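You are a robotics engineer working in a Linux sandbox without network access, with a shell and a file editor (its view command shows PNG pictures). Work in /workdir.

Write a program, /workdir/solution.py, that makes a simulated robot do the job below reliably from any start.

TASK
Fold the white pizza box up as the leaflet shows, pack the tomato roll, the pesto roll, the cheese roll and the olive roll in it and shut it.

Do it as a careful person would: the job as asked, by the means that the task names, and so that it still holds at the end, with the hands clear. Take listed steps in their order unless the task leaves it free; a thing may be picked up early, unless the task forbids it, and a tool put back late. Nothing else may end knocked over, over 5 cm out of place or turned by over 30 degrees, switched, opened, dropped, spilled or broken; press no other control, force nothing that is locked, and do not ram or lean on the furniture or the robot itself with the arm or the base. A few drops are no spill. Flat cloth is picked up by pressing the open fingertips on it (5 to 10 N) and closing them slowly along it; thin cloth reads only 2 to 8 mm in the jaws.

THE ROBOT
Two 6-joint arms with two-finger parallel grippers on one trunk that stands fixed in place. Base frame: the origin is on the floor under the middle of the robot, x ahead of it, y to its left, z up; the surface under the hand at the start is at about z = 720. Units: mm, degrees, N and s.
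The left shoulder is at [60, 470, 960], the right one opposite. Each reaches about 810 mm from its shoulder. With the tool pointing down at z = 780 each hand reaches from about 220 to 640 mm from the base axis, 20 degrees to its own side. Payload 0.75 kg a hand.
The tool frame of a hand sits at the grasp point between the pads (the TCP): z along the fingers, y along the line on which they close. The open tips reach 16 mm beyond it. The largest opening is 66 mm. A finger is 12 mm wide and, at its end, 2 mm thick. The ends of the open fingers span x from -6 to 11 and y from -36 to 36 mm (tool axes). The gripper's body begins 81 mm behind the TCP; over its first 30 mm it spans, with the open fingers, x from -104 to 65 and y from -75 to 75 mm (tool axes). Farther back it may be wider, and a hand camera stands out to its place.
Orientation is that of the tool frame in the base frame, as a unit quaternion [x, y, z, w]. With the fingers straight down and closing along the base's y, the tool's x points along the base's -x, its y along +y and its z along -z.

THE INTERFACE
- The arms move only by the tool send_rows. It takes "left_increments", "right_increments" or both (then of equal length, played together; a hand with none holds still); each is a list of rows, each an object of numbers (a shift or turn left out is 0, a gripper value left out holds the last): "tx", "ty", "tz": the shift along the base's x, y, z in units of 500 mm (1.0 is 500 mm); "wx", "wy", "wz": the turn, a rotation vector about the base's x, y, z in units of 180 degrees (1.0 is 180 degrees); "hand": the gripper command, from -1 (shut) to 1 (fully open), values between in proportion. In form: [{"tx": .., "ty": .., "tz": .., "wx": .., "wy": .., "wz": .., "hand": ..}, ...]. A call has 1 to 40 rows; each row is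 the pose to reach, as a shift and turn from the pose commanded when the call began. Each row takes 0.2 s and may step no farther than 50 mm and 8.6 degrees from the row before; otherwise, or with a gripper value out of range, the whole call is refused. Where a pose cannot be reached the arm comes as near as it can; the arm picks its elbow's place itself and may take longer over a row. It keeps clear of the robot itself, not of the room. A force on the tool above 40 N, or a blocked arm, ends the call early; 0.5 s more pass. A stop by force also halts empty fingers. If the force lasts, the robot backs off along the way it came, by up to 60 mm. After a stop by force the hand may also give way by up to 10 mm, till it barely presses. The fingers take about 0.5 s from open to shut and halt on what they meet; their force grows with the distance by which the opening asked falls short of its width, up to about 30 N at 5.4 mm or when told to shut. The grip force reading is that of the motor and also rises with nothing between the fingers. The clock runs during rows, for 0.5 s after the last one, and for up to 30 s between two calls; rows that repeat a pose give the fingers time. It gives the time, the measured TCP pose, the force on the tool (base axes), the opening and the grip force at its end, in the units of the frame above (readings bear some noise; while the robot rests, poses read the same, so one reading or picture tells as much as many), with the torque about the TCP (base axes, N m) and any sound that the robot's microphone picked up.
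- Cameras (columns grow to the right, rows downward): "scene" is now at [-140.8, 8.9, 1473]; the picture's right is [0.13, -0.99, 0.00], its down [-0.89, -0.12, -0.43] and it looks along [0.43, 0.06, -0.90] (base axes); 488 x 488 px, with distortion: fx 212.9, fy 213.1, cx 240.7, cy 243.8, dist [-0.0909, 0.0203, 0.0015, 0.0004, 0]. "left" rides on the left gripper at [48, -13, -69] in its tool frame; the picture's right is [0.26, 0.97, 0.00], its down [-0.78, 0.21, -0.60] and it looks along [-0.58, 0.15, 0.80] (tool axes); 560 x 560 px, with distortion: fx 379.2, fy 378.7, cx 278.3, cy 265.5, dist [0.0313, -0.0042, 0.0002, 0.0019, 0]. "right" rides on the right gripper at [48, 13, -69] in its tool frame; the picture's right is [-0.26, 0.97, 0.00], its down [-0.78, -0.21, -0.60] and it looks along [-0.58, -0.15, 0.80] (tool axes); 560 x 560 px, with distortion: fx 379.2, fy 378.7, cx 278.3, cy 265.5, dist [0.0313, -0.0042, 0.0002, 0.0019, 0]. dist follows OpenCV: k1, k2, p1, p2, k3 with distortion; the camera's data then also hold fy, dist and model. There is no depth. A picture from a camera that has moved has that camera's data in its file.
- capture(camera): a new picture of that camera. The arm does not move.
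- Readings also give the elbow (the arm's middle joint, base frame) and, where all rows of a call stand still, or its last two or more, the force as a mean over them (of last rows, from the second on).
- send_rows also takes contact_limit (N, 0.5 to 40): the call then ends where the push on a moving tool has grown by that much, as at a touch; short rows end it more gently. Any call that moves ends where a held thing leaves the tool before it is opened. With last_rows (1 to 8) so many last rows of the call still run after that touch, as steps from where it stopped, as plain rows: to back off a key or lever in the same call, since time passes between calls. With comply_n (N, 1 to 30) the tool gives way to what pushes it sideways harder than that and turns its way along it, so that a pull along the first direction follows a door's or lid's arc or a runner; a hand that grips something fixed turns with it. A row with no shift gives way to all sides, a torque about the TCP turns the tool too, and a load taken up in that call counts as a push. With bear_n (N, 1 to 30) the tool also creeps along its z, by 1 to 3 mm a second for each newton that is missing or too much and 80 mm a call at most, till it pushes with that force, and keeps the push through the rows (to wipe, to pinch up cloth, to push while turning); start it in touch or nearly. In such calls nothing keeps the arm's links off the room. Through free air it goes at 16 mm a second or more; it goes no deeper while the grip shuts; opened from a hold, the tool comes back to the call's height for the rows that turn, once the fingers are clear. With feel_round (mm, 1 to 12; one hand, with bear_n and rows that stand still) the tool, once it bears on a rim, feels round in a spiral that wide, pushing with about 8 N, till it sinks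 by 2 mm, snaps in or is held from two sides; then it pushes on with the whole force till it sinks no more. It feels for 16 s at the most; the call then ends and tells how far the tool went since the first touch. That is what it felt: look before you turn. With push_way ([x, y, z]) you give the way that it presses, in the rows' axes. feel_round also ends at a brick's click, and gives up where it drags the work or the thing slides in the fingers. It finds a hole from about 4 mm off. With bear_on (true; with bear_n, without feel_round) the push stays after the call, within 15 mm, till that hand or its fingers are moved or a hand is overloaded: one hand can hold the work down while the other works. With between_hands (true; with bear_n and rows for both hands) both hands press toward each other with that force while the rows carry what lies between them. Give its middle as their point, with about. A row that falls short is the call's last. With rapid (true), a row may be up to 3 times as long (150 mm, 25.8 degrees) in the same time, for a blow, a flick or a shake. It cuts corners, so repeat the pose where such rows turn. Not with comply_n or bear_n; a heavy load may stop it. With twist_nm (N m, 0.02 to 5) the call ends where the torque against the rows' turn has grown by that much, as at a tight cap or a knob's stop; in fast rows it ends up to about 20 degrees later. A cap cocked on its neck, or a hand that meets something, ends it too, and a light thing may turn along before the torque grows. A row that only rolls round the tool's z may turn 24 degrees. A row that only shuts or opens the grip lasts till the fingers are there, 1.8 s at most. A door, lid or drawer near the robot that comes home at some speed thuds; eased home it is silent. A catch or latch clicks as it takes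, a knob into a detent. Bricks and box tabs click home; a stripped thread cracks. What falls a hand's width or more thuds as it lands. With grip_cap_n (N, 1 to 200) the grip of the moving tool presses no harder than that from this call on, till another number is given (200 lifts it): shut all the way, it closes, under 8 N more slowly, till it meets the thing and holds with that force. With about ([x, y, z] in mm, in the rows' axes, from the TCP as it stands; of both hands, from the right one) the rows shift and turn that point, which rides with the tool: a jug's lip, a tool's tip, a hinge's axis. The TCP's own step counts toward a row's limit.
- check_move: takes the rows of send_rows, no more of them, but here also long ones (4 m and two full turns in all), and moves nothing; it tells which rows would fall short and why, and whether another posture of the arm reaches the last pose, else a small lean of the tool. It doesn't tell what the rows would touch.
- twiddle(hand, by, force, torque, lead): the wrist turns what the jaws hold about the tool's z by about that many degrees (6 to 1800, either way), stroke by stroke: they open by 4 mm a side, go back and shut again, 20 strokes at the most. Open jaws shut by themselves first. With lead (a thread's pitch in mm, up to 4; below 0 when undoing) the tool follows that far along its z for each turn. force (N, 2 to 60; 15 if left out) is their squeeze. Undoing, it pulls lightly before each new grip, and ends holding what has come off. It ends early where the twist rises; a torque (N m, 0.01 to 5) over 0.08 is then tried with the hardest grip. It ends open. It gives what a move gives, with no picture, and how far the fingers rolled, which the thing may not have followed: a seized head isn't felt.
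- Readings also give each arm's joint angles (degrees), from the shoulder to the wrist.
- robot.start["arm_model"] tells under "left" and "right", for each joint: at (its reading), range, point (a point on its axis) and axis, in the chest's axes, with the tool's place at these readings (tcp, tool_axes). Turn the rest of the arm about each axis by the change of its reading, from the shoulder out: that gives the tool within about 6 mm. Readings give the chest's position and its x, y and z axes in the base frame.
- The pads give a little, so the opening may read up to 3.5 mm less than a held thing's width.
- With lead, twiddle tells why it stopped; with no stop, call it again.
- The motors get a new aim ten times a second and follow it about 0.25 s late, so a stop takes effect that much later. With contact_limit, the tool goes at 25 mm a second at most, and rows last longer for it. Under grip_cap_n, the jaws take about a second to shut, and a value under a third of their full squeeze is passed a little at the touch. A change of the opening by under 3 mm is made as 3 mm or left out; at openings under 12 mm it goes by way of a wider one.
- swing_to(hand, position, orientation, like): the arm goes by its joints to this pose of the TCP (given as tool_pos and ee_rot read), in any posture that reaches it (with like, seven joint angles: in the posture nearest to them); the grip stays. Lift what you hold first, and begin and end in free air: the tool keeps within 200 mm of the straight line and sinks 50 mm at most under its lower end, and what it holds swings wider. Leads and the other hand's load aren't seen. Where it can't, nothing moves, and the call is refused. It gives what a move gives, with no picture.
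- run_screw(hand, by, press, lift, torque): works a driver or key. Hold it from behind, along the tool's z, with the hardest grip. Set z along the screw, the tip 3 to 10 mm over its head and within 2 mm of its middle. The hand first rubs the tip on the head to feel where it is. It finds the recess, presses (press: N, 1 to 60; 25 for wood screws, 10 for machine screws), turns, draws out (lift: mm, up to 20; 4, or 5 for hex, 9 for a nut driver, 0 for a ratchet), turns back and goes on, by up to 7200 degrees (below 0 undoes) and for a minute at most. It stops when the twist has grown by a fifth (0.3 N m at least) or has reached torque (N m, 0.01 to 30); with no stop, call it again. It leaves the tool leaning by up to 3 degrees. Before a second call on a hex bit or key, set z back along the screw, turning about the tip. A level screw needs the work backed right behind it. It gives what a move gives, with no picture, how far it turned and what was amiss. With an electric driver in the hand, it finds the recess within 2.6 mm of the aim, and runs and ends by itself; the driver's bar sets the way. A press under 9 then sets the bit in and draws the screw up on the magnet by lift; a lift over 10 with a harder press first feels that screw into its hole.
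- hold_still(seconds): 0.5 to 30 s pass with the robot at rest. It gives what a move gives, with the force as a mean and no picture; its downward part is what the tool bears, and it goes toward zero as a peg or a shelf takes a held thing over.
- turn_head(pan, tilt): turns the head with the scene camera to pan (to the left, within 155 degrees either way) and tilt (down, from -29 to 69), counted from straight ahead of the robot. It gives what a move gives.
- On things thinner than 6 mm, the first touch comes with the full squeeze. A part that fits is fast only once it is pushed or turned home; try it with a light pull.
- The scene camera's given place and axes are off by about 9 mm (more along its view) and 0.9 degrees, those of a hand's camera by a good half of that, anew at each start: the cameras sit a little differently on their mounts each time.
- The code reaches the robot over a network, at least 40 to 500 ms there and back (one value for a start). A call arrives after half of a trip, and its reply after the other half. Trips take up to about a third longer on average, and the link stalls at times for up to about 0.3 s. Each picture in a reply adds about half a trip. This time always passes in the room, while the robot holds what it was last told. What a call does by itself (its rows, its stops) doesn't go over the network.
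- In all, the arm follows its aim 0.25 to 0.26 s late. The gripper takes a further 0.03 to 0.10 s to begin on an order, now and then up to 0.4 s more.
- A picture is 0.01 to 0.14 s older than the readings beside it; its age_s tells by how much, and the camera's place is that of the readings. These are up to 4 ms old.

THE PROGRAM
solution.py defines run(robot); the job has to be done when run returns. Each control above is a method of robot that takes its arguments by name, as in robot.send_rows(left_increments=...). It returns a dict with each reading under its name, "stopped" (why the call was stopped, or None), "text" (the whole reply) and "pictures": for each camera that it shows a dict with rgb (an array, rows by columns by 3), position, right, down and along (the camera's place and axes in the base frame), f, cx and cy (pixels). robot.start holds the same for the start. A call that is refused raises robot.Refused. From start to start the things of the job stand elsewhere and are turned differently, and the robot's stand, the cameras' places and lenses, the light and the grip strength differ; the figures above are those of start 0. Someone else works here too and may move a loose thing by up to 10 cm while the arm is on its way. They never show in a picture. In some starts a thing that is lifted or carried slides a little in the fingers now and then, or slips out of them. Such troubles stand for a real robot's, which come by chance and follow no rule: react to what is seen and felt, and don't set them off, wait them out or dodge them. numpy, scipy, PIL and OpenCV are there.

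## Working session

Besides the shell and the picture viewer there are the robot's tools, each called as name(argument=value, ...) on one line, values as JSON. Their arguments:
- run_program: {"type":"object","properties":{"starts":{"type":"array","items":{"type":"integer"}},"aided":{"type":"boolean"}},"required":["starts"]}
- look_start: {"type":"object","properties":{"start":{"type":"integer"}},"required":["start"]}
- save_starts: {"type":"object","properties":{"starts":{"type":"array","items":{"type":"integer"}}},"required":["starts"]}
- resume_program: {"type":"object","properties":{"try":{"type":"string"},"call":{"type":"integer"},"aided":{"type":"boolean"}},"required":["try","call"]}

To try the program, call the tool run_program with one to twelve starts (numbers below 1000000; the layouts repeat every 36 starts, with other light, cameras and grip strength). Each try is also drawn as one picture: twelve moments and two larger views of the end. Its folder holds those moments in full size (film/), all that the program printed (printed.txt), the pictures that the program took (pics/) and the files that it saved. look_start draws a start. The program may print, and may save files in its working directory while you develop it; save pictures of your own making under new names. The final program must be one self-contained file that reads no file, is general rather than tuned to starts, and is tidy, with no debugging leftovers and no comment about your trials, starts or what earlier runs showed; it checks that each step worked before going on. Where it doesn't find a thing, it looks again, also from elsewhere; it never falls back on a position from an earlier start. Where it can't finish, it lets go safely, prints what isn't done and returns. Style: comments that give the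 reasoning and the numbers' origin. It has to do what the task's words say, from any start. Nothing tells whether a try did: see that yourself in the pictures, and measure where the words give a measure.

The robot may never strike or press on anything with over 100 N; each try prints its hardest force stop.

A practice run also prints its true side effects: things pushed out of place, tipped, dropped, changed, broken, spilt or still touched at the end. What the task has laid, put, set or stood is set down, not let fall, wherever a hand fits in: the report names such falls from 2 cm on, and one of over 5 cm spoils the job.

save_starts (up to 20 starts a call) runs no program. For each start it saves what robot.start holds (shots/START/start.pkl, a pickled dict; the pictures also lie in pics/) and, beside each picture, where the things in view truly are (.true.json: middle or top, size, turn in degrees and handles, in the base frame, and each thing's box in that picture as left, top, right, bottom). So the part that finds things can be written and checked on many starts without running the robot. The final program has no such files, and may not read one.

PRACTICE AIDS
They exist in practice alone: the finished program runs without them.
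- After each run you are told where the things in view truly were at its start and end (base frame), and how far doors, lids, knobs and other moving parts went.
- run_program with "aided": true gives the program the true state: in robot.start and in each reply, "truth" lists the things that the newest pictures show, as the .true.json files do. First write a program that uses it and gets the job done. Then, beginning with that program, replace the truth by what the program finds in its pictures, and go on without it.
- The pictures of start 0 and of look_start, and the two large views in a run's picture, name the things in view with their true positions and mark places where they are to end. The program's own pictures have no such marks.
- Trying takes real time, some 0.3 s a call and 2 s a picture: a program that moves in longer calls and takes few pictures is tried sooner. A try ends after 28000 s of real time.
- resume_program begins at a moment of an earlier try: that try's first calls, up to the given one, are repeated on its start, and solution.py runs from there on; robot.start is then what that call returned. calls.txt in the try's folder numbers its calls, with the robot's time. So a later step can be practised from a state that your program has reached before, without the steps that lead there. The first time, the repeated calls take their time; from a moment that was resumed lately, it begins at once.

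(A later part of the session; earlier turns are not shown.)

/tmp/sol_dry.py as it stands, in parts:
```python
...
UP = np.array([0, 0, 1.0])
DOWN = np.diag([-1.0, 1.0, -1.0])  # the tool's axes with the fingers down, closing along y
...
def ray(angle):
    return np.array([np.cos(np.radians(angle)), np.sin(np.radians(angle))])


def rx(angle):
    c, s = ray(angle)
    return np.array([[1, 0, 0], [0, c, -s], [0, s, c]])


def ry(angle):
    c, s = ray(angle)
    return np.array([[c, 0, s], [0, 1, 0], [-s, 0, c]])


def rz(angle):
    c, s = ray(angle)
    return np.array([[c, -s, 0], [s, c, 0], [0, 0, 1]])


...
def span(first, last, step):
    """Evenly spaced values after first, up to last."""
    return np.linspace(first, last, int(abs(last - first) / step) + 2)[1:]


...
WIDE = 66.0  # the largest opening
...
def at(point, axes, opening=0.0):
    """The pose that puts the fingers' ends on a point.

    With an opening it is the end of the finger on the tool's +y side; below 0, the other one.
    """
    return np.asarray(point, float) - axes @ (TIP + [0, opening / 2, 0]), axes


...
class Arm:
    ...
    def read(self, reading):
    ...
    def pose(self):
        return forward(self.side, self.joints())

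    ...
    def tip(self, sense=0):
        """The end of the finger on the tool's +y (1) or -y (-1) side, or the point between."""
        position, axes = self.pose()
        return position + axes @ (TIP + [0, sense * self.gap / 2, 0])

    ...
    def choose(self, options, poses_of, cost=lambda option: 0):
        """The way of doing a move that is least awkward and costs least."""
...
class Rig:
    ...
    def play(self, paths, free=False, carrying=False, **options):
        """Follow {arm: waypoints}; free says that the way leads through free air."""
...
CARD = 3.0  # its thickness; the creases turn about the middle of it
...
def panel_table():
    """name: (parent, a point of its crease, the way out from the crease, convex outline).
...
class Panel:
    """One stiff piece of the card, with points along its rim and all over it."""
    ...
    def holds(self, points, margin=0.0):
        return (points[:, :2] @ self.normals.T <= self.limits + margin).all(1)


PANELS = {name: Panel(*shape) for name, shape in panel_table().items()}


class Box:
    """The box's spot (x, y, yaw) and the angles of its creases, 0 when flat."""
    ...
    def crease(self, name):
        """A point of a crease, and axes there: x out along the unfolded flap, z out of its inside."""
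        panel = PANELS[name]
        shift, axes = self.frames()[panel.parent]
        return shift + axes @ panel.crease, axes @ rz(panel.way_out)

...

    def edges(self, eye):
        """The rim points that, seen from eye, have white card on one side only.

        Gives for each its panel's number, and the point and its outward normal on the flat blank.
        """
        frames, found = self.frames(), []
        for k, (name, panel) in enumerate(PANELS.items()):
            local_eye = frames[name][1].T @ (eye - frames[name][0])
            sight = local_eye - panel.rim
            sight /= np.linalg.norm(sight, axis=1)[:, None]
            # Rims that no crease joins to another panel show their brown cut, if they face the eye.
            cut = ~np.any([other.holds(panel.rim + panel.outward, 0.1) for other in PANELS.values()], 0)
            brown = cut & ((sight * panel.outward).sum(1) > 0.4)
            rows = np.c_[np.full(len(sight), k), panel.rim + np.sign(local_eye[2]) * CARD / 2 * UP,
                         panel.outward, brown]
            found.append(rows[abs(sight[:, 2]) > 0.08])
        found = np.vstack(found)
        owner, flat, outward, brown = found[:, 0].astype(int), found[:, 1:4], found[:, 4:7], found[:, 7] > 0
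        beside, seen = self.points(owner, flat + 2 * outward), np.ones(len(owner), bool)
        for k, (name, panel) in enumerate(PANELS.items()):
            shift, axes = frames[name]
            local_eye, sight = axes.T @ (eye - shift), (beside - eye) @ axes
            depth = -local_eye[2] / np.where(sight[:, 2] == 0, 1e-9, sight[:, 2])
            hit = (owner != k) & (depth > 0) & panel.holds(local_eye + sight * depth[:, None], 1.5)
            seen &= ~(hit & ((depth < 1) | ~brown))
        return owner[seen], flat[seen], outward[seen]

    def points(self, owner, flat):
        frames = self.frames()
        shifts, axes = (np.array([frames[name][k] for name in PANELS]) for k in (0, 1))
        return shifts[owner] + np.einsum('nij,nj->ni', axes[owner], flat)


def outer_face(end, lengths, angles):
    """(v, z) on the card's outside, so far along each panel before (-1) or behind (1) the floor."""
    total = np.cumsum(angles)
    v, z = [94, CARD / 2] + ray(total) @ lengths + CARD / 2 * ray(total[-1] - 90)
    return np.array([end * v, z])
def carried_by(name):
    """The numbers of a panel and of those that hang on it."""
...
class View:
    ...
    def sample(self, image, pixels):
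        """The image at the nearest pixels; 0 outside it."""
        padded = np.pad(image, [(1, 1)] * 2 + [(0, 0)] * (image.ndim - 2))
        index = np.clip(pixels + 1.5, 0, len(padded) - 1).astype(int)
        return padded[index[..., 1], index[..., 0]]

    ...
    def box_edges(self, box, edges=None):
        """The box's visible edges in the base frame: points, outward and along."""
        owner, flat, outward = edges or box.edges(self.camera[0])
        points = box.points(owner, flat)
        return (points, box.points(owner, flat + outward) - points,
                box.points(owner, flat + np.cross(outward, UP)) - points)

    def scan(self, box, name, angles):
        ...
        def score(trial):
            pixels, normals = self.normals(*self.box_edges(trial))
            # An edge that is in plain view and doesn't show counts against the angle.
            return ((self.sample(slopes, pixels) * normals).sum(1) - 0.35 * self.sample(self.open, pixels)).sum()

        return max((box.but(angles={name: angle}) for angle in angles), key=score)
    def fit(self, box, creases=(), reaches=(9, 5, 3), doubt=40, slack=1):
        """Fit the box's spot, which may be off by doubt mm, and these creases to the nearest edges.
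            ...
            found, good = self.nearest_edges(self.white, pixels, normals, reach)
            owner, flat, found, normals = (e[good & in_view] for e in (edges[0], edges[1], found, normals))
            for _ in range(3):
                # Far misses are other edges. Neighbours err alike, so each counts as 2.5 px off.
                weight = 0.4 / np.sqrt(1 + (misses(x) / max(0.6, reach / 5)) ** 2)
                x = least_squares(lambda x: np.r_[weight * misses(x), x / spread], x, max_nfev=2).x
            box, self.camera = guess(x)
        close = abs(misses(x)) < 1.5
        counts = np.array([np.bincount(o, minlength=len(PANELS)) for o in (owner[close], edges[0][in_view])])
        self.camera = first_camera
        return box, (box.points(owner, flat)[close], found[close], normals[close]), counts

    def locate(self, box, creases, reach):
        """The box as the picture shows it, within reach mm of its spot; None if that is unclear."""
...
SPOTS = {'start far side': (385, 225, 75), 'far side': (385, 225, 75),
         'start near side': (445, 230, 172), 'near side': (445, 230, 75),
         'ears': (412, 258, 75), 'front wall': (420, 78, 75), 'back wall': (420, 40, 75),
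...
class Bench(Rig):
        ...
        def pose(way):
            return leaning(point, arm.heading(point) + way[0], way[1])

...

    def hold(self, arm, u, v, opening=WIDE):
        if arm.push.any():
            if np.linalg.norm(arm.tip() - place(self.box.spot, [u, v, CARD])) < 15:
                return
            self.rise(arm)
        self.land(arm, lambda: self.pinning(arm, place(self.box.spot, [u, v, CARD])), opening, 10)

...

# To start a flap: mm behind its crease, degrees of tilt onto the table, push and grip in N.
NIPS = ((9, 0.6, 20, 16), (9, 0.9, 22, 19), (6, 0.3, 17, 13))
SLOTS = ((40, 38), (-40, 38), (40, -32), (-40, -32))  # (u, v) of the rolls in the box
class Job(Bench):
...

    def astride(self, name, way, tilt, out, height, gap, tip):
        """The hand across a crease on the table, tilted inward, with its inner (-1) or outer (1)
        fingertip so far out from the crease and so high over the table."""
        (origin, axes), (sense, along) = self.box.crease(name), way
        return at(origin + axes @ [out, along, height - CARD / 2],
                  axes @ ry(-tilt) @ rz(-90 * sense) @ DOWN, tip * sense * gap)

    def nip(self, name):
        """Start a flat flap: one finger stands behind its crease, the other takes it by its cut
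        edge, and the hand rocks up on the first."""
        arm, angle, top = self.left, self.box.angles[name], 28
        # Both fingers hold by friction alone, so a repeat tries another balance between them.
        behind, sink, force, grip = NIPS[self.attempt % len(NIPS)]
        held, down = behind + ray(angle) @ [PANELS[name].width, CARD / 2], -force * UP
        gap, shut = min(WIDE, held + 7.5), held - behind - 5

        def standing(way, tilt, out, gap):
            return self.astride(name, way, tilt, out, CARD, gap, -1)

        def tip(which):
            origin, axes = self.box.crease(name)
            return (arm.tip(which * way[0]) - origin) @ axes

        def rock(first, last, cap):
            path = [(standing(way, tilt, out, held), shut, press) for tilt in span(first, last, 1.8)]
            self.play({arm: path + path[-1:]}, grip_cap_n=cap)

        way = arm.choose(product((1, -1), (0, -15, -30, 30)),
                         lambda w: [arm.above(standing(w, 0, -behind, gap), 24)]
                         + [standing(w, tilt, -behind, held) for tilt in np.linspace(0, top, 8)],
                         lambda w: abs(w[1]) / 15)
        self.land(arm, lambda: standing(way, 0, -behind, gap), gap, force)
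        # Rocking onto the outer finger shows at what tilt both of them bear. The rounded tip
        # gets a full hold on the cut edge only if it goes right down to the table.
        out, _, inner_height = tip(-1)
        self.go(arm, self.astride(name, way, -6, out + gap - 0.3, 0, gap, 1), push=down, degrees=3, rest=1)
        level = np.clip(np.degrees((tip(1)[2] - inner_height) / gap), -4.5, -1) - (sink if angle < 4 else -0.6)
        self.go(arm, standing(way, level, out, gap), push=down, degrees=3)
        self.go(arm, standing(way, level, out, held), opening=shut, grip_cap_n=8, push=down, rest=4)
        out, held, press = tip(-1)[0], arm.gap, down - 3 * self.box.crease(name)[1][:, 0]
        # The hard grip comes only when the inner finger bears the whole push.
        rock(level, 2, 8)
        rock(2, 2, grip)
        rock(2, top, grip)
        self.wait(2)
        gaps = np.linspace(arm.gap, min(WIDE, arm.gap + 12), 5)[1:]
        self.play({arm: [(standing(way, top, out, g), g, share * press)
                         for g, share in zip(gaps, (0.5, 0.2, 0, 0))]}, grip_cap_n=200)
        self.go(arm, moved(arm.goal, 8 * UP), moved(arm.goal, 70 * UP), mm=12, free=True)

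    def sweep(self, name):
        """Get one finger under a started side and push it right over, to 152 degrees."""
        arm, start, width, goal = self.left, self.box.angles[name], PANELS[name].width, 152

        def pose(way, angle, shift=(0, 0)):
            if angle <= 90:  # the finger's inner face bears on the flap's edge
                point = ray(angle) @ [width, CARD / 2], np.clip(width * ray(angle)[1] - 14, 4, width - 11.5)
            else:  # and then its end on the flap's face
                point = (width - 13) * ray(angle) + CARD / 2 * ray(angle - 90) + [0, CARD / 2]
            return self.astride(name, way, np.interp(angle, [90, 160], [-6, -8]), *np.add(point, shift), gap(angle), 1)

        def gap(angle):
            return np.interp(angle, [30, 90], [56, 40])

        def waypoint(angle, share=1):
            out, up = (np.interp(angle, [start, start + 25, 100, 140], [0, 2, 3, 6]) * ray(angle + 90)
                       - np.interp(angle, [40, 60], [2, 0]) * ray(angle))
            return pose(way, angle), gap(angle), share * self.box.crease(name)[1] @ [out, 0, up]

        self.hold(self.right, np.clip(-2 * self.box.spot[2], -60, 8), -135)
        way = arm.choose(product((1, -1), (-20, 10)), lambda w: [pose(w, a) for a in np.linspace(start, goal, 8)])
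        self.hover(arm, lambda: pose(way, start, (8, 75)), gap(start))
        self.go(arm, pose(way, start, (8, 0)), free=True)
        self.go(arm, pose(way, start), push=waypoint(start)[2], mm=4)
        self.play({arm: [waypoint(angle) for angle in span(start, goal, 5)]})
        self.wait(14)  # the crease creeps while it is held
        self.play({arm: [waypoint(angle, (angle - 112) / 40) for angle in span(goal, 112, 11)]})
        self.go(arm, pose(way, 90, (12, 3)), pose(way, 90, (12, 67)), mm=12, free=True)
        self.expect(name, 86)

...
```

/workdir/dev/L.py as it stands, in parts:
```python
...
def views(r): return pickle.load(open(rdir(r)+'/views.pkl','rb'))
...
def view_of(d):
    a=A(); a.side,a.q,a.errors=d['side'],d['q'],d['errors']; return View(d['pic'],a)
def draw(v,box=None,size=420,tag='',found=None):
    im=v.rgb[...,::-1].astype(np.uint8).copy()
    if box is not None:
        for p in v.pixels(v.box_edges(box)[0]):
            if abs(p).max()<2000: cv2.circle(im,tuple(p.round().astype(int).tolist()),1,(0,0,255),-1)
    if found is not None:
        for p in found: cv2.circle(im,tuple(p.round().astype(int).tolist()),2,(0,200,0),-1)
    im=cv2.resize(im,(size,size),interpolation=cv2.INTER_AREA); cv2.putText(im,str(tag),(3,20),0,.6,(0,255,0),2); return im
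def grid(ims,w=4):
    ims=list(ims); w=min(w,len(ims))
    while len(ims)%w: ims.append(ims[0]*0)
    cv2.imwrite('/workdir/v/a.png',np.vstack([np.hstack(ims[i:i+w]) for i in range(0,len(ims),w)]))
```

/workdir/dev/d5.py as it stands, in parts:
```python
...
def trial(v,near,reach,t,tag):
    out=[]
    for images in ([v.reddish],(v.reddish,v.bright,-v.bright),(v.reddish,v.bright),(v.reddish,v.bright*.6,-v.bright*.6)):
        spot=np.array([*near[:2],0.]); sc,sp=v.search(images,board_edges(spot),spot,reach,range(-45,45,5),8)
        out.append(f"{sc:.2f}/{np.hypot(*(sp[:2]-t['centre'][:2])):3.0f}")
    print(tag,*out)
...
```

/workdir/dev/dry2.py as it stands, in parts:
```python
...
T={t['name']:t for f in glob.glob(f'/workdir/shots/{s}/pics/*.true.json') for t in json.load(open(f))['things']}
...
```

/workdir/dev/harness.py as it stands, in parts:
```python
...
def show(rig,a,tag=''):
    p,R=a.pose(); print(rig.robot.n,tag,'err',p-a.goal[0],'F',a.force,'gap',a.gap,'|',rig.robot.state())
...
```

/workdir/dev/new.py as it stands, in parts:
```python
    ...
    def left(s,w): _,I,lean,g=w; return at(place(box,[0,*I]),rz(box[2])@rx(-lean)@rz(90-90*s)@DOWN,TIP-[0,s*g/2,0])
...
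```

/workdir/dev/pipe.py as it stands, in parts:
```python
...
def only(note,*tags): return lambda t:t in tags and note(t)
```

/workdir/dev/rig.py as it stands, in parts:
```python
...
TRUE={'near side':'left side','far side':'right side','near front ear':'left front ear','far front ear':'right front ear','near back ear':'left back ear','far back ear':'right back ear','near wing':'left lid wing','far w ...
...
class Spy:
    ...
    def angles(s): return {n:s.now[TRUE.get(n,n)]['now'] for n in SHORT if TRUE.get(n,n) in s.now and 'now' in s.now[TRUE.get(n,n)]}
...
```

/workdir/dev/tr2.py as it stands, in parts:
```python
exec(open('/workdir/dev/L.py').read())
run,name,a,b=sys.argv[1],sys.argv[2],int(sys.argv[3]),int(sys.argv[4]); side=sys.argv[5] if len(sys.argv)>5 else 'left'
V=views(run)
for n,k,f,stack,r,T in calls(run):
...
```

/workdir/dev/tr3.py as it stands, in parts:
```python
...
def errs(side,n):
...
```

View /workdir/v/a.png

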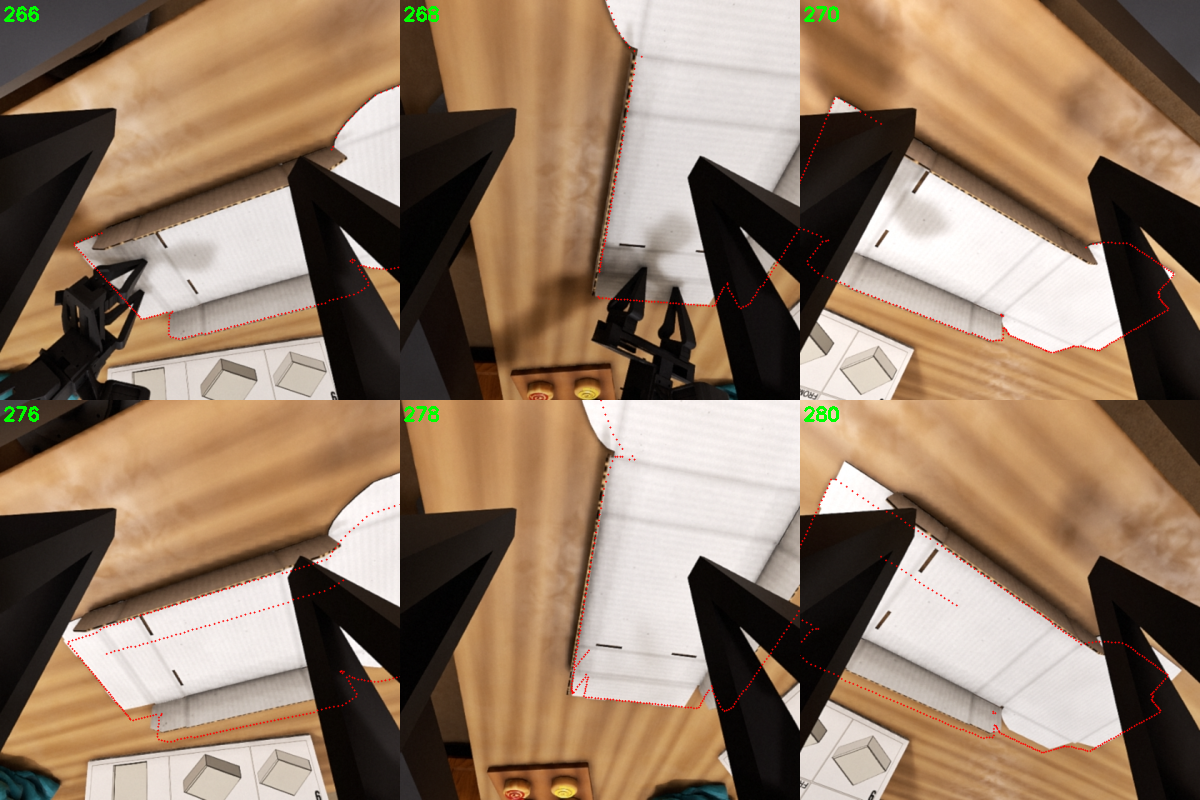

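```bash
cd /workdir && python3 dev/tr3.py 075:111 224 237; python3 dev/tr3.py 075:111 251 264;  python3 dev/tr3.py 075:111 135 148; python3 - <<'E'
exec(open('/workdir/dev/L.py').read())
V={d['n']:d for d in views('075:111')}; ims=[]
for n,(x,y) in ((266,(100,200)),(270,(200,200))):
    im=V[n]['pic']['rgb'][y:y+200,x:x+300,::-1]; ims.append(cv2.resize(im,(600,400),interpolation=cv2.INTER_CUBIC))
    v=view_of(V[n]); w=np.clip(v.white[y:y+200,x:x+300]*160+60,0,255).astype(np.uint8); ims.append(cv2.resize(np.dstack([w]*3),(600,400)))
grid(ims,2)
E
```

```text
224 travel [220.3 287.3 193.8] [  9. -10.   0.] g66 [452.2 102.2  76.1] [-15. -21.   5.] g66 [460.0, 236.0] 0.0
226 touch_down [220.3 287.3 193.8] [  9. -10.   1.] g66 [455.  100.2  30.5] [-16. -21.   6.] g66 [460.0, 236.0] 0.0
227 touch_down [220.3 287.3 193.8] [  9. -10.   0.] g66 [453.3  97.3  13.9] [4. 5. 4.] g66 [460.0, 236.0] 0.0
228 touch_down [220.3 287.3 193.8] [  9. -10.   1.] g66 [450.9  94.1   2.7] [4. 6. 6.] g66 [460.0, 237.0] 0.0
229 touch_down [220.3 287.3 193.8] [  9. -10.   1.] g66 [450.8  94.    2.2] [ 0.  2. 13.] g66 [460.0, 237.0] 0.0
230 travel [320.3 249.6  81.9] [-8.  7.  4.] g56 [450.8  94.4   2. ] [ 1.  3. 14.] g66 [460.0, 237.0] 0.0
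232 sweep [320.9 252.3   6.9] [-1. -0.  6.] g56 [450.8  94.4   2. ] [ 1.  2. 13.] g66 [460.0, 237.0] 0.0
233 sweep [331.9 250.7   7.5] [-10.   8.   4.] g56 [450.8  94.4   2. ] [ 1.  3. 13.] g66 [460.0, 237.0] 0.0
234 sweep [399.9 253.   19.1] [-17.  10.   6.] g42 [458.2  88.7   1.9] [ -6. -12.  15.] g66 [489.0, 231.0] -7.0
235 wait [400.3 253.3  18.7] [-17.   8.   6.] g41 [458.3  88.7   1.9] [ -6. -12.  14.] g66 [490.0, 231.0] -8.0
236 sweep [384.7 251.9  38.9] [ 10.  -7. -10.] g41 [458.2  88.7   1.9] [ -7. -12.  14.] g66 [490.0, 231.0] -8.0
237 sweep [357.3 250.1 105.5] [-0.  1. -9.] g41 [458.2  88.8   1.9] [ -6. -11.  14.] g66 [490.0, 231.0] -8.0
251 travel [312.9 266.8 192. ] [ 12. -10.   1.] g66 [445.4 102.9  74.2] [-16. -24.   3.] g66 [455.0, 236.0] 0.0
253 touch_down [312.9 266.8 192. ] [11. -8. -0.] g66 [450.   98.5  31.3] [-16. -22.   6.] g66 [455.0, 236.0] 0.0
254 touch_down [312.9 266.8 192. ] [12. -9. -1.] g66 [447.   94.9  10.7] [ -8. -10.   5.] g66 [455.0, 236.0] 0.0
255 touch_down [312.9 266.8 192. ] [12. -9. -0.] g66 [445.5  92.7   2.4] [-4. -6.  8.] g66 [455.0, 236.0] 0.0
256 touch_down [312.9 266.8 192. ] [11. -9.  0.] g66 [446.   93.3   1.8] [ 7. 12. 13.] g66 [455.0, 237.0] 0.0
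257 travel [327.4 250.1  99.6] [ 2. -2.  7.] g52 [446.1  93.3   1.8] [ 6. 12. 13.] g66 [455.0, 237.0] 0.0
259 sweep [327.4 252.1  25.4] [ 2. -3.  6.] g52 [446.1  93.3   1.8] [ 7. 12. 13.] g66 [455.0, 237.0] 0.0
260 sweep [335.9 251.8  25.1] [-7.  6.  5.] g52 [446.1  93.3   1.8] [ 7. 11. 14.] g66 [455.0, 237.0] 0.0
261 sweep [400.8 251.1  28. ] [-13.   7.  19.] g40 [447.6  92.5   1.7] [ -8. -10.  13.] g66 [461.0, 236.0] -2.0
262 wait [401.9 250.9  26.3] [-11.   6.  14.] g39 [447.6  92.3   1.7] [ -8. -11.  14.] g66 [461.0, 236.0] -2.0
263 sweep [378.9 251.9  40.6] [ 10.  -7. -10.] g39 [447.5  92.3   1.7] [ -8. -11.  16.] g66 [461.0, 236.0] -2.0
264 sweep [351.7 250.6 106.6] [ -1.   1. -10.] g39 [447.5  92.3   1.7] [ -8. -10.  15.] g66 [461.0, 236.0] -2.0
135 travel [257.6 273.5 193.3] [10. -9. -3.] g66 [328.  110.3  74. ] [ -9. -20.   4.] g66 [393.0, 232.0] -27.0
137 touch_down [257.6 273.5 193.3] [10. -9. -2.] g66 [334.5 107.   30. ] [-11. -20.   5.] g66 [393.0, 232.0] -27.0
138 touch_down [257.6 273.5 193.3] [10. -8. -2.] g66 [333.7 103.8  13.7] [2. 6. 5.] g66 [393.0, 232.0] -27.0
139 touch_down [257.6 273.5 193.3] [10. -9. -2.] g66 [332.9 100.8   2.9] [2. 7. 6.] g66 [393.0, 233.0] -27.0
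140 touch_down [257.6 273.5 193.3] [10. -8. -2.] g66 [332.7 100.4   2.5] [-1. -2. 12.] g66 [393.0, 232.0] -27.0
141 travel [504.3 178.7  81.1] [-21.  14.   1.] g56 [332.7 100.4   2.5] [-2. -3. 13.] g66 [393.0, 232.0] -27.0
143 sweep [504.7 175.8   7.4] [ 3. -2.  4.] g56 [332.7 100.4   2.5] [-2. -4. 14.] g66 [393.0, 232.0] -27.0
144 sweep [493.4 181.9   4.6] [ 22. -14.  -9.] g56 [332.7 100.4   2.5] [-2. -3. 13.] g66 [393.0, 232.0] -27.0
145 sweep [429.9 216.5  27.2] [11. -5. 16.] g40 [330.7 101.3   2.5] [-2. -2. 13.] g66 [386.0, 236.0] -25.0
146 wait [428.8 216.9  25.6] [ 3. -1. 12.] g40 [330.7 101.3   2.5] [-3. -3. 15.] g66 [386.0, 236.0] -25.0
147 sweep [448.  206.8  40.1] [-14.   9.   3.] g40 [330.6 101.3   2.5] [-4. -3. 15.] g66 [386.0, 236.0] -25.0
148 sweep [471.3 193.5 107.4] [-1.  1. -8.] g40 [330.6 101.3   2.5] [-3. -4. 14.] g66 [386.0, 236.0] -25.0
```

View /workdir/v/a.png

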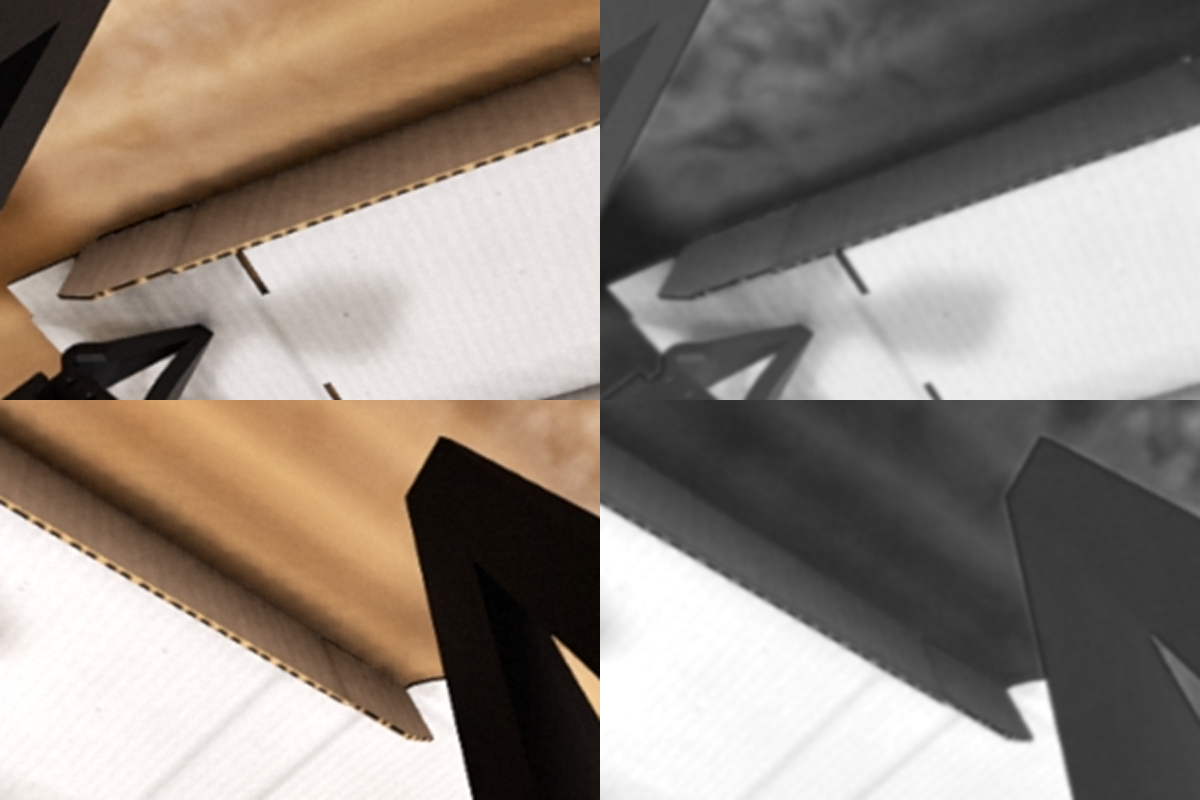

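```bash
cd /workdir && ls runs | tr '\n' ' ' | cut -c1-1500; echo; grep -l "LID" runs/*/printed.txt | tail -3; python3 - <<'E'
import glob,cv2,numpy as np
ims=[]
for r in sorted(glob.glob('/workdir/runs/0[345]*_start35')):
    f=sorted(glob.glob(r+'/pics/*left.png')+glob.glob(r+'/pics/*right.png'))
    if f:
        im=cv2.resize(cv2.imread(f[-1]),(240,240)); cv2.putText(im,r[-11:-8],(3,20),0,.6,(0,255,0),2); ims.append(im)
ims=ims[-20:]
while len(ims)%5: ims.append(ims[0]*0)
cv2.imwrite('/workdir/v/a.png',np.vstack([np.hstack(ims[i:i+5]) for i in range(0,len(ims),5)]))
E
```

```text
002_start1 004_start0 005_start0 006_start0 007_start0 008_start35 009_start35 010_start35 011_start35 012_start35 013_start35 014_start35 015_start35 016_start35 017_start35 018_start35 019_start35 020_start35 021_start35 022_start35 023_start35 024_start35 025_start35 026_start35 027_start35 028_start35 029_start35 030_start35 031_start35 032_start35 033_start35 034_start35 035_start35 036_start35 037_start35 038_start35 039_start35 040_start35 041_start35 042_start35 043_start35 044_start35 045_start35 046_start35 047_start35 048_start35 049_start35 050_start35 051_start35 052_start35 053_start35 054_start35 055_start35 056_start35 057_start35 058_start35 059_start35 060_start35 061_start0 061_start26 062_start111 062_start127 062_start26 063_start111 063_start127 063_start26 064_start111 064_start26 065_start127 066_start127 067_start127 068_start111 069_start111 070_start111 071_start111 072_start111 073_start111 074_start111 075_start111 

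runs/058_start35/printed.txt
runs/059_start35/printed.txt
runs/060_start35/printed.txt
```

View /workdir/v/a.png

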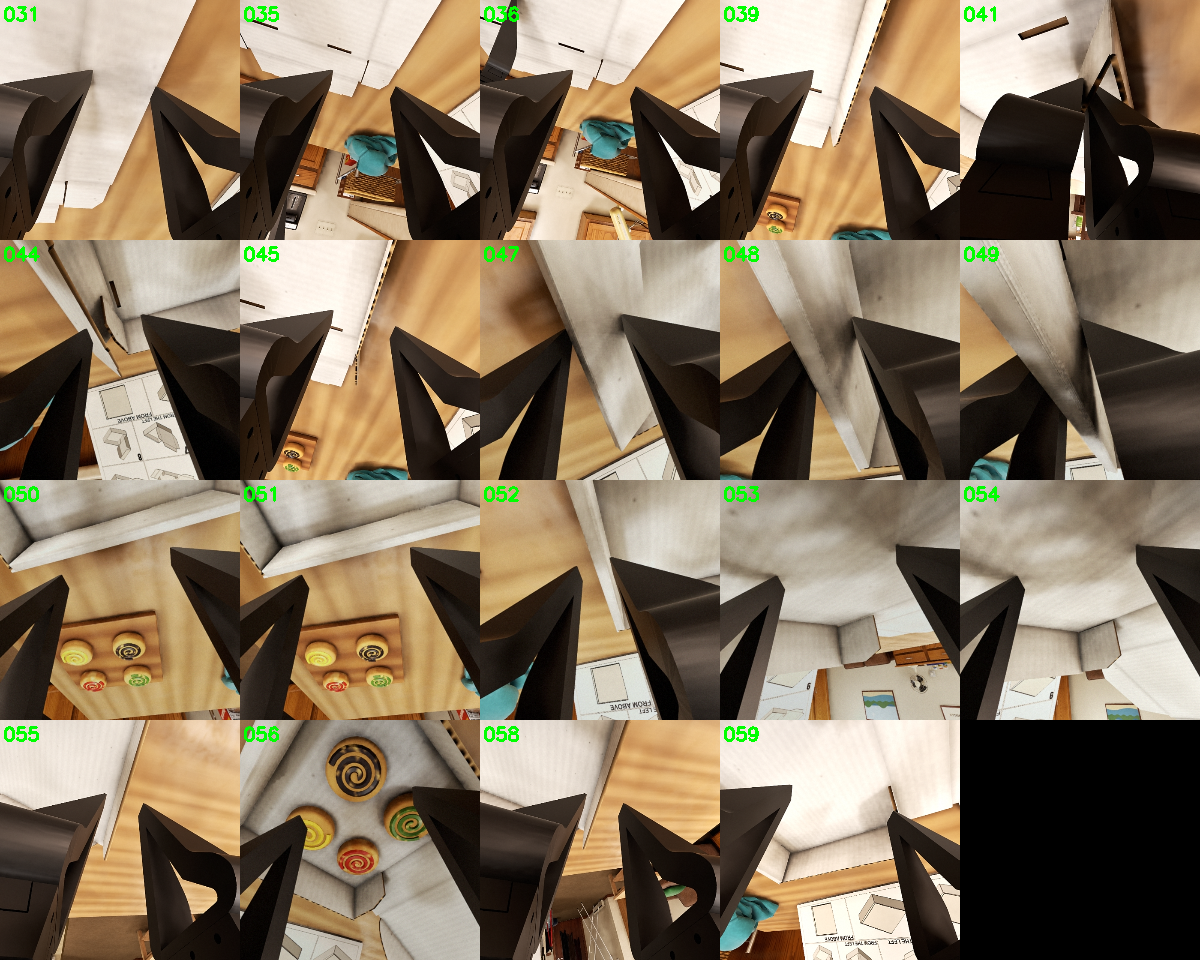

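```bash
cd /workdir && python3 dev/tr2.py 075:111 'far side' 56 63 | cut -c1-110; python3 dev/tr2.py 075:111 'far side' 85 92| cut -c1-110;  python3 dev/tr2.py 075:111 'far side' 113 120| cut -c1-110; python3 dev/tr2.py 075:111 'near side' 169 176| cut -c1-110; python3 dev/tr2.py 075:111 'near side' 186 193| cut -c1-110
```

```text
56 touch_down g65.7 S0 [-10.9, 1.2] [54.8, 0.9] t-0.3 s0.1 [20. -3. 26.] 0.0 [387.0, 223.0]
57 nip g65.3 S0 [-10.9, 5.0] [54.1, -1.6] t-5.8 s-0.1 [-20.   3.  22.] 0.0 [387.0, 223.0]
58 nip g65.3 S0 [-11.0, 2.1] [54.1, -1.7] t-3.3 s0.0 [17. -3. 23.] 0.0 [387.0, 223.0]
59 nip g58.1 S7 [-8.2, 1.1] [49.8, -1.6] t-2.7 s0.1 [21. -3. 20.] 0.1 [387.0, 223.0]
60 rock g57.1 S7 [-12.3, 1.2] [44.8, 1.8] t0.5 s-0.1 [27. -4. 21.] 3.7 [383.0, 226.0]
61 rock g56.9 S16 [-12.4, 1.3] [44.5, 2.0] t0.7 s0.1 [26. -5. 23.] 3.9 [383.0, 226.0]
62 rock g55.0 S0 [-14.1, 2.2] [40.7, 7.4] t5.4 s0.0 [-10.   2.   1.] 0.1 [380.0, 228.0]
63 wait g55.1 S0 [-14.1, 2.2] [40.8, 7.4] t5.4 s-0.0 [-11.   2.   2.] 0.1 [380.0, 228.0]
85 nip g65.7 S0 [-13.1, 5.3] [52.2, -1.6] t-6.0 s0.1 [-18.   1.  22.] 0.1 [392.0, 228.0]
86 nip g65.4 S0 [-13.1, 2.4] [52.2, -1.7] t-3.7 s0.1 [18. -1. 24.] 0.1 [392.0, 228.0]
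87 nip g59.0 S5 [-9.9, 1.2] [49.0, -1.6] t-2.7 s0.1 [30. -4. 21.] 0.0 [391.0, 228.0]
88 rock g58.2 S8 [-14.3, 1.4] [43.9, 2.3] t0.9 s0.1 [28. -2. 24.] 4.2 [387.0, 231.0]
89 rock g58.2 S16 [-14.8, 1.3] [43.4, 2.4] t1.1 s0.1 [12. -1. 20.] 4.4 [386.0, 231.0]
90 rock g43.2 S0 [-13.6, 2.0] [25.4, 20.7] t25.6 s0.9 [ 9. -3. 19.] 9.9 [380.0, 235.0]
91 wait g43.2 S0 [-13.7, 2.1] [25.2, 20.7] t25.6 s1.0 [ 8. -4. 20.] 9.9 [380.0, 235.0]
92 nip g55.6 S0 [-9.6, 2.9] [39.5, 29.0] t28.0 s0.1 [-13.   2.   8.] 9.9 [381.0, 233.0]
113 nip g65.7 S0 [-8.5, 5.1] [56.9, -1.4] t-5.7 s-0.0 [-16.   2.  18.] 9.9 [393.0, 231.0]
114 nip g64.9 S0 [-9.0, 1.3] [55.9, -1.0] t-2.0 s-0.1 [22. -1. 20.] 9.9 [393.0, 231.0]
115 nip g59.5 S7 [-9.1, 1.3] [50.4, -0.4] t-1.6 s0.1 [22. -2. 19.] 10.3 [393.0, 231.0]
116 rock g58.4 S8 [-12.7, 1.5] [45.7, 2.2] t0.7 s-0.1 [25. -2. 20.] 13.3 [389.0, 233.0]
117 rock g58.2 S13 [-12.7, 1.5] [45.5, 2.6] t1.0 s0.2 [25. -1. 19.] 13.7 [389.0, 233.0]
118 rock g48.1 S6 [-12.5, 2.4] [30.7, 23.6] t26.2 s0.7 [ 8. -3. 17.] 36.4 [381.0, 238.0]
119 wait g48.1 S6 [-12.6, 2.3] [30.6, 23.5] t26.2 s0.7 [ 6. -2. 17.] 36.3 [380.0, 238.0]
120 nip g59.7 S0 [-10.3, 3.1] [42.6, 30.9] t27.7 s0.3 [-13.   3.   8.] 16.2 [381.0, 237.0]
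169 nip g64.7 S0 [-7.1, 4.8] [57.3, -1.3] t-5.4 s-0.0 [-13.  10.  22.] 0.0 [454.0, 238.0]
170 nip g65.0 S0 [-7.8, 2.1] [57.1, -1.3] t-3.0 s0.1 [ 4. -2. 19.] 0.0 [454.0, 238.0]
171 nip g55.8 S7 [-4.8, 1.7] [50.9, -0.8] t-2.5 s-0.1 [ 4. -2. 21.] 0.3 [453.0, 238.0]
172 rock g55.6 S7 [-5.0, 1.7] [50.6, 3.4] t1.7 s0.0 [11. -8. 21.] 5.0 [453.0, 238.0]
173 rock g55.5 S15 [-5.0, 1.7] [50.5, 3.4] t1.8 s-0.1 [12. -8. 21.] 5.1 [453.0, 238.0]
174 rock g43.7 S0 [-5.3, 2.4] [34.0, 21.6] t26.1 s0.0 [15. -9. 23.] 7.0 [458.0, 238.0]
175 wait g43.8 S0 [-5.4, 2.3] [33.9, 21.6] t26.1 s0.0 [16. -8. 23.] 7.0 [458.0, 238.0]
176 nip g56.0 S0 [-3.1, 3.1] [46.3, 29.4] t28.0 s0.2 [-12.   7.  -9.] 7.0 [459.0, 237.0]
186 nip g64.9 S0 [-7.3, 4.8] [57.3, -1.2] t-5.3 s-0.3 [-12.   9.  26.] 7.0 [459.0, 237.0]
187 nip g66.0 S0 [-7.5, 1.8] [58.4, -0.1] t-1.6 s0.0 [ 6. -4. 20.] 7.0 [459.0, 237.0]
188 nip g56.6 S8 [-6.2, 1.8] [50.4, 0.4] t-1.4 s-0.2 [ 7. -6. 22.] 7.0 [458.0, 237.0]
189 rock g56.4 S7 [-6.3, 1.7] [50.1, 3.4] t1.7 s0.0 [11. -9. 23.] 10.6 [458.0, 237.0]
190 rock g56.2 S18 [-6.3, 1.7] [49.8, 3.7] t2.1 s-0.0 [12. -8. 24.] 11.0 [458.0, 237.0]
191 rock g47.1 S4 [-6.5, 3.1] [35.7, 24.1] t26.6 s-0.0 [14. -7. 29.] 29.4 [467.0, 237.0]
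192 wait g47.1 S4 [-6.6, 3.1] [35.6, 24.1] t26.6 s-0.0 [14. -6. 28.] 29.4 [467.0, 237.0]
193 nip g59.3 S0 [-7.7, 3.6] [44.8, 31.2] t27.7 s0.1 [-11.   7. -10.] 10.2 [470.0, 236.0]
```

```bash
cd /workdir && python3 - <<'E'
s=open('src/b_see.py').read()
a=s.index("    def edges(self, eye):"); b=s.index("    def points(self, owner, flat):")
s=s[:a]+'''    def edges(self, eye):
        """The rim points that, seen from eye, have white card on one side only.

        Gives for each its panel's number; on the flat blank the point, the way to the dark side
        and the way along the rim; and whether it is sure to show.
        """
        frames, found = self.frames(), []
        for k, (name, panel) in enumerate(PANELS.items()):
            shift, axes = frames[name]
            local_eye = axes.T @ (eye - shift)
            sight = local_eye - panel.rim
            sight /= np.linalg.norm(sight, axis=1)[:, None]
            face, along = np.sign(local_eye[2]) * UP, np.cross(panel.outward, UP)
            # Rims that no crease joins to another panel show their brown cut, if they face the eye.
            brown = panel.cut & ((sight * panel.outward).sum(1) > 0.4)
            # An upright outer face may get its light from the table alone, and then looks like wood.
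            sure = local_eye[2] > 0 or axes[2, 2] < -0.5
            same = np.ones((len(sight), 1))
            found.append(np.c_[k * same, panel.rim + face * CARD / 2, panel.outward, along, panel.outward,
                               sure * same, brown, 0 * same][abs(sight[:, 2]) > 0.08])
            found.append(np.c_[k * same, panel.rim - face * CARD / 2, face * same, along, -face * same,
                               same, same, same][brown])
        found = np.vstack(found)
        owner, (flat, dark, along, off) = found[:, 0].astype(int), np.hsplit(found[:, 1:13], 4)
        sure, brown, rear = found[:, 13:].T > 0
        beside, hidden, backed = self.points(owner, flat + 2 * off), False, False
        for k, (name, panel) in enumerate(PANELS.items()):
            shift, axes = frames[name]
            local_eye, sight = axes.T @ (eye - shift), (beside - eye) @ axes
            depth = -local_eye[2] / np.where(sight[:, 2] == 0, 1e-9, sight[:, 2])
            hit = (owner != k) & (depth > 0) & panel.holds(local_eye + sight * depth[:, None], 1.5)
            hidden, backed = hidden | hit & (depth < 1), backed | hit
        # A cut's rear rim shows only against white card, a face's rim only against its cut or wood.
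        seen = ~hidden & np.where(rear, backed, brown | ~backed)
        return owner[seen], flat[seen], dark[seen], along[seen], sure[seen]

'''+s[b:]
s=s.replace('''PANELS = {name: Panel(*shape) for name, shape in panel_table().items()}
''','''PANELS = {name: Panel(*shape) for name, shape in panel_table().items()}
for piece in PANELS.values():
    piece.cut = ~np.any([other.holds(piece.rim + piece.outward, 0.1) for other in PANELS.values()], 0)
''')
s=s.replace('''        owner, flat, outward = edges or box.edges(self.camera[0])
        points = box.points(owner, flat)
        return (points, box.points(owner, flat + outward) - points,
                box.points(owner, flat + np.cross(outward, UP)) - points)
''','''        owner, flat, outward, along, _ = edges or box.edges(self.camera[0])
        points = box.points(owner, flat)
        return points, box.points(owner, flat + outward) - points, box.points(owner, flat + along) - points
''')
s=s.replace('''            pixels, normals = self.normals(*self.box_edges(trial))
            # An edge that is in plain view and doesn't show counts against the angle.
            return ((self.sample(slopes, pixels) * normals).sum(1) - 0.35 * self.sample(self.open, pixels)).sum()
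''','''            edges = trial.edges(self.camera[0])
            pixels, normals = self.normals(*self.box_edges(trial, edges))
            # An edge that is in plain view and doesn't show counts against the angle.
            due = edges[4] & self.sample(self.open, pixels)
            return (self.sample(slopes, pixels) * normals).sum() - 0.35 * due.sum()
''')
s=s.replace("for o in (owner[close], edges[0][in_view])])","for o in (owner[close], edges[0][in_view & edges[4]])])")
open('src/b_see.py','w').write(s)

s=open('src/e_job.py').read()
s=s.replace('''NIPS = ((9, 0.6, 20, 16), (9, 0.9, 22, 19), (6, 0.3, 17, 13))''','''NIPS = ((9, 0.6, 20), (9, 0.8, 23), (6, 0.3, 17))''').replace("onto the table, push and grip in N.","onto the table, and the push in N.")
s=s.replace("behind, sink, force, grip = NIPS","behind, sink, force = NIPS")
s=s.replace('''        def rock(first, last, cap):
            path = [(standing(way, tilt, out, held), shut, press) for tilt in span(first, last, 1.8)]
            self.play({arm: path + path[-1:]}, grip_cap_n=cap)
''','''        def rock(first, last, opening):
            return [(standing(way, tilt, out, held), opening, down) for tilt in span(first, last, 1.8)]
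''')
s=s.replace('''        out, held, press = tip(-1)[0], arm.gap, down - 3 * self.box.crease(name)[1][:, 0]
        # The hard grip comes only when the inner finger bears the whole push.
        rock(level, 2, 8)
        rock(2, 2, grip)
        rock(2, top, grip)
''','''        out, held = tip(-1)[0], arm.gap
        self.play({arm: rock(level, 3, shut) + rock(3, 3, shut)})
        # The hard grip, 2.5 N for each mm, comes when the inner finger bears the whole push. If
        # that finger slips, the grip eases to just what it can take. The tilt narrows the gap.
        self.play({arm: rock(3, 3, held - 6.5) + rock(3, 14, held - 6.5) + rock(14, top, held - 9.6)}, grip_cap_n=200)
''')
s=s.replace("share * press)\n                         for g, share in zip(gaps, (0.5, 0.2, 0, 0))]}, grip_cap_n=200)","share * down)\n                         for g, share in zip(gaps, (0.5, 0.2, 0, 0))]})")
s=s.replace("def astride(self, name, way, tilt, out, height, gap, tip):","def astride(self, name, way, tilt, out, height, gap, tip):")
s=s.replace('''        (origin, axes), (sense, along) = self.box.crease(name), way
        return at(origin + axes @ [out, along, height - CARD / 2],
                  axes @ ry(-tilt) @ rz(-90 * sense) @ DOWN, tip * sense * gap)
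''','''        (origin, axes), (sense, along, lean) = self.box.crease(name), way
        return at(origin + axes @ [out, along, height - CARD / 2],
                  axes @ rx(lean) @ ry(-tilt) @ rz(-90 * sense) @ DOWN, tip * sense * gap)
''')
s=s.replace("way = arm.choose(product((1, -1), (0, -15, -30, 30)),","way = arm.choose(product((1, -1), (0, -15, -30, 30), [0]),")
s=s.replace('''push it right over, to 152 degrees."""
        arm, start, width, goal = self.left, self.box.angles[name], PANELS[name].width, 152
''','''push it right over, to 158 degrees."""
        arm, start, width, goal = self.left, self.box.angles[name], PANELS[name].width, 158
        side = np.sign(PANELS[name].crease[0])
''')
s=s.replace('''            out, up = (np.interp(angle, [start, start + 25, 100, 140], [0, 2, 3, 6]) * ray(angle + 90)
                       - np.interp(angle, [40, 60], [2, 0]) * ray(angle))''','''            out, up = (np.interp(angle, [start, start + 25, 100, 140], [0, 2, 4, 8]) * ray(angle + 90)
                       - np.interp(angle, [40, 60, 80, 110, 130], [2, 1, 4, 4, 0]) * ray(angle))''')
s=s.replace('''        self.hold(self.right, np.clip(-2 * self.box.spot[2], -60, 8), -135)
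        way = arm.choose(product((1, -1), (-20, 10)), lambda w: [pose(w, a) for a in np.linspace(start, goal, 8)])
''','''        # The side pushes back with up to 15 N. The nearer to the holding hand that push passes,
        # the less it turns the blank.
        self.hold(self.right, np.clip(-2 * self.box.spot[2] - 30 * side, -60, 40 - 32 * side), -135, force=16)
        way = arm.choose(product((1, -1), side * np.arange(-65, 11, 15), -side * np.array([0, 12, 24])),
                         lambda w: [pose(w, a) for a in np.linspace(start, goal, 8)],
                         lambda w: side * w[1] / 2 + abs(w[2]) / 6)
''')
s=s.replace("(angle - 112) / 40)","(angle - 112) / (goal - 112))")
open('src/e_job.py','w').write(s)
s=open('src/d_bench.py').read()
s=s.replace("def hold(self, arm, u, v, opening=WIDE):","def hold(self, arm, u, v, opening=WIDE, force=10):").replace("[u, v, CARD])), opening, 10)","[u, v, CARD])), opening, force)")
s=s.replace("'near side': (445, 230, 75)","'near side': (425, 230, 75)")
open('src/d_bench.py','w').write(s)
E
cat > dev/d6.py <<'E'
exec(open('/workdir/dev/L.py').read())
# d6 run a b [creases..]: re-run locate on saved look views
run,a,b=sys.argv[1],int(sys.argv[2]),int(sys.argv[3]); creases=tuple(sys.argv[4:]); ims=[]
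for d in views(run):
    if a<=d['n']<=b and (d['why'][-1]=='views' or not creases):
        v=view_of(d); box=Box(d['spot'],d['angles']); r=v.locate(box,creases,20) or v.locate(box,creases,130); T=d['truth']
        f,_,(found,sought)=v.fit(r or box,creases)
        t=T.get(''); print(d['n'],d['why'][-2:],r and (r.spot-[*t['centre'][:2],t['yaw']] if t else r.spot),[(round(f.angles[c]),T.get(TRUE.get(c,c),{}).get('now'),int(found[carried_by(c)].sum()),int(sought[carried_by(c)].sum())) for c in creases],found.sum(),sought.sum())
        ims.append(draw(v,f,400,d['n']))
grid(ims[:6],3)
E
python3 dev/d6.py 075:111 60 152 'far side' | grep look; python3 dev/d6.py 075:111 170 282 'near side' | grep look; for k in 3 20 111; do cat src/*.py dev/rig.py > /tmp/sol_dry.py; SOL=/tmp/sol_dry.py python3 dev/dry2.py $((k%36)) | grep -E "FAILED|WARN"; done
```

```text
67 ['look', 'views'] [-9.7 -5.8  0. ] [(0, 0.1, 65, 65)] 75 76
78 ['look', 'views'] [-10.1  -5.4  -0.1] [(-1, 0.1, 93, 93)] 199 207
95 ['look', 'views'] [-9.6 -6.  -0.2] [(10, 9.9, 52, 52)] 62 62
106 ['look', 'views'] [-9.9 -4.8 -0.3] [(9, 9.9, 93, 93)] 199 207
123 ['look', 'views'] [-9.  -6.2 -0.3] [(16, 16.2, 51, 51)] 64 64
134 ['look', 'views'] [-9.6 -5.  -0.5] [(15, 16.2, 92, 92)] 197 206
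150 ['look', 'views'] [-8.5 -7.3 -0.1] [(88, 84.1, 42, 42)] 50 50
179 ['look', 'views'] [-9.5 -4.1  0. ] [(7, 7.0, 72, 73)] 198 217
196 ['look', 'views'] [-10.   -5.    0.3] [(10, 10.2, 72, 73)] 199 214
206 ['look', 'views'] [-9.3 -4.9  0.3] [(7, 10.2, 61, 62)] 140 155
223 ['look', 'views'] [-9.8 -4.3 -0.1] [(17, 17.1, 71, 72)] 195 216
239 ['look', 'views'] [-9.3 -4.4  0.2] [(45, 45.1, 17, 17)] 108 119
250 ['look', 'views'] [-8.9 -5.4 -0.4] [(43, 44.9, 40, 41)] 118 131
266 ['look', 'views'] [-10.1  -3.    0.1] [(85, 85.0, 53, 48)] 150 191
268 ['look', 'views'] [-3.1 -5.2  0.8] [(102, 85.0, 21, 53)] 92 142
270 ['look', 'views'] [-8.7 -3.9  0.4] [(83, 85.0, 52, 47)] 167 209
276 ['look', 'views'] [19.  -6.1  0.1] [(60, 85.0, 45, 52)] 77 227
278 ['look', 'views'] [-8.5 -2.5  0.1] [(86, 85.0, 0, 0)] 123 138
280 ['look', 'views'] None [(89, 85.0, 20, 46)] 72 226
FAILED 322 GiveUp('the right hand cannot reach [ 255. -234.  754.]') ['pack:1546', 'mr:31', 'g:1668', 'move_roll:1512', 'choose:316'] 
FAILED 322 GiveUp('the right hand cannot reach [ 255. -234.  754.]') ['pack:1546', 'mr:31', 'g:1668', 'move_roll:1512', 'choose:316'] 
```

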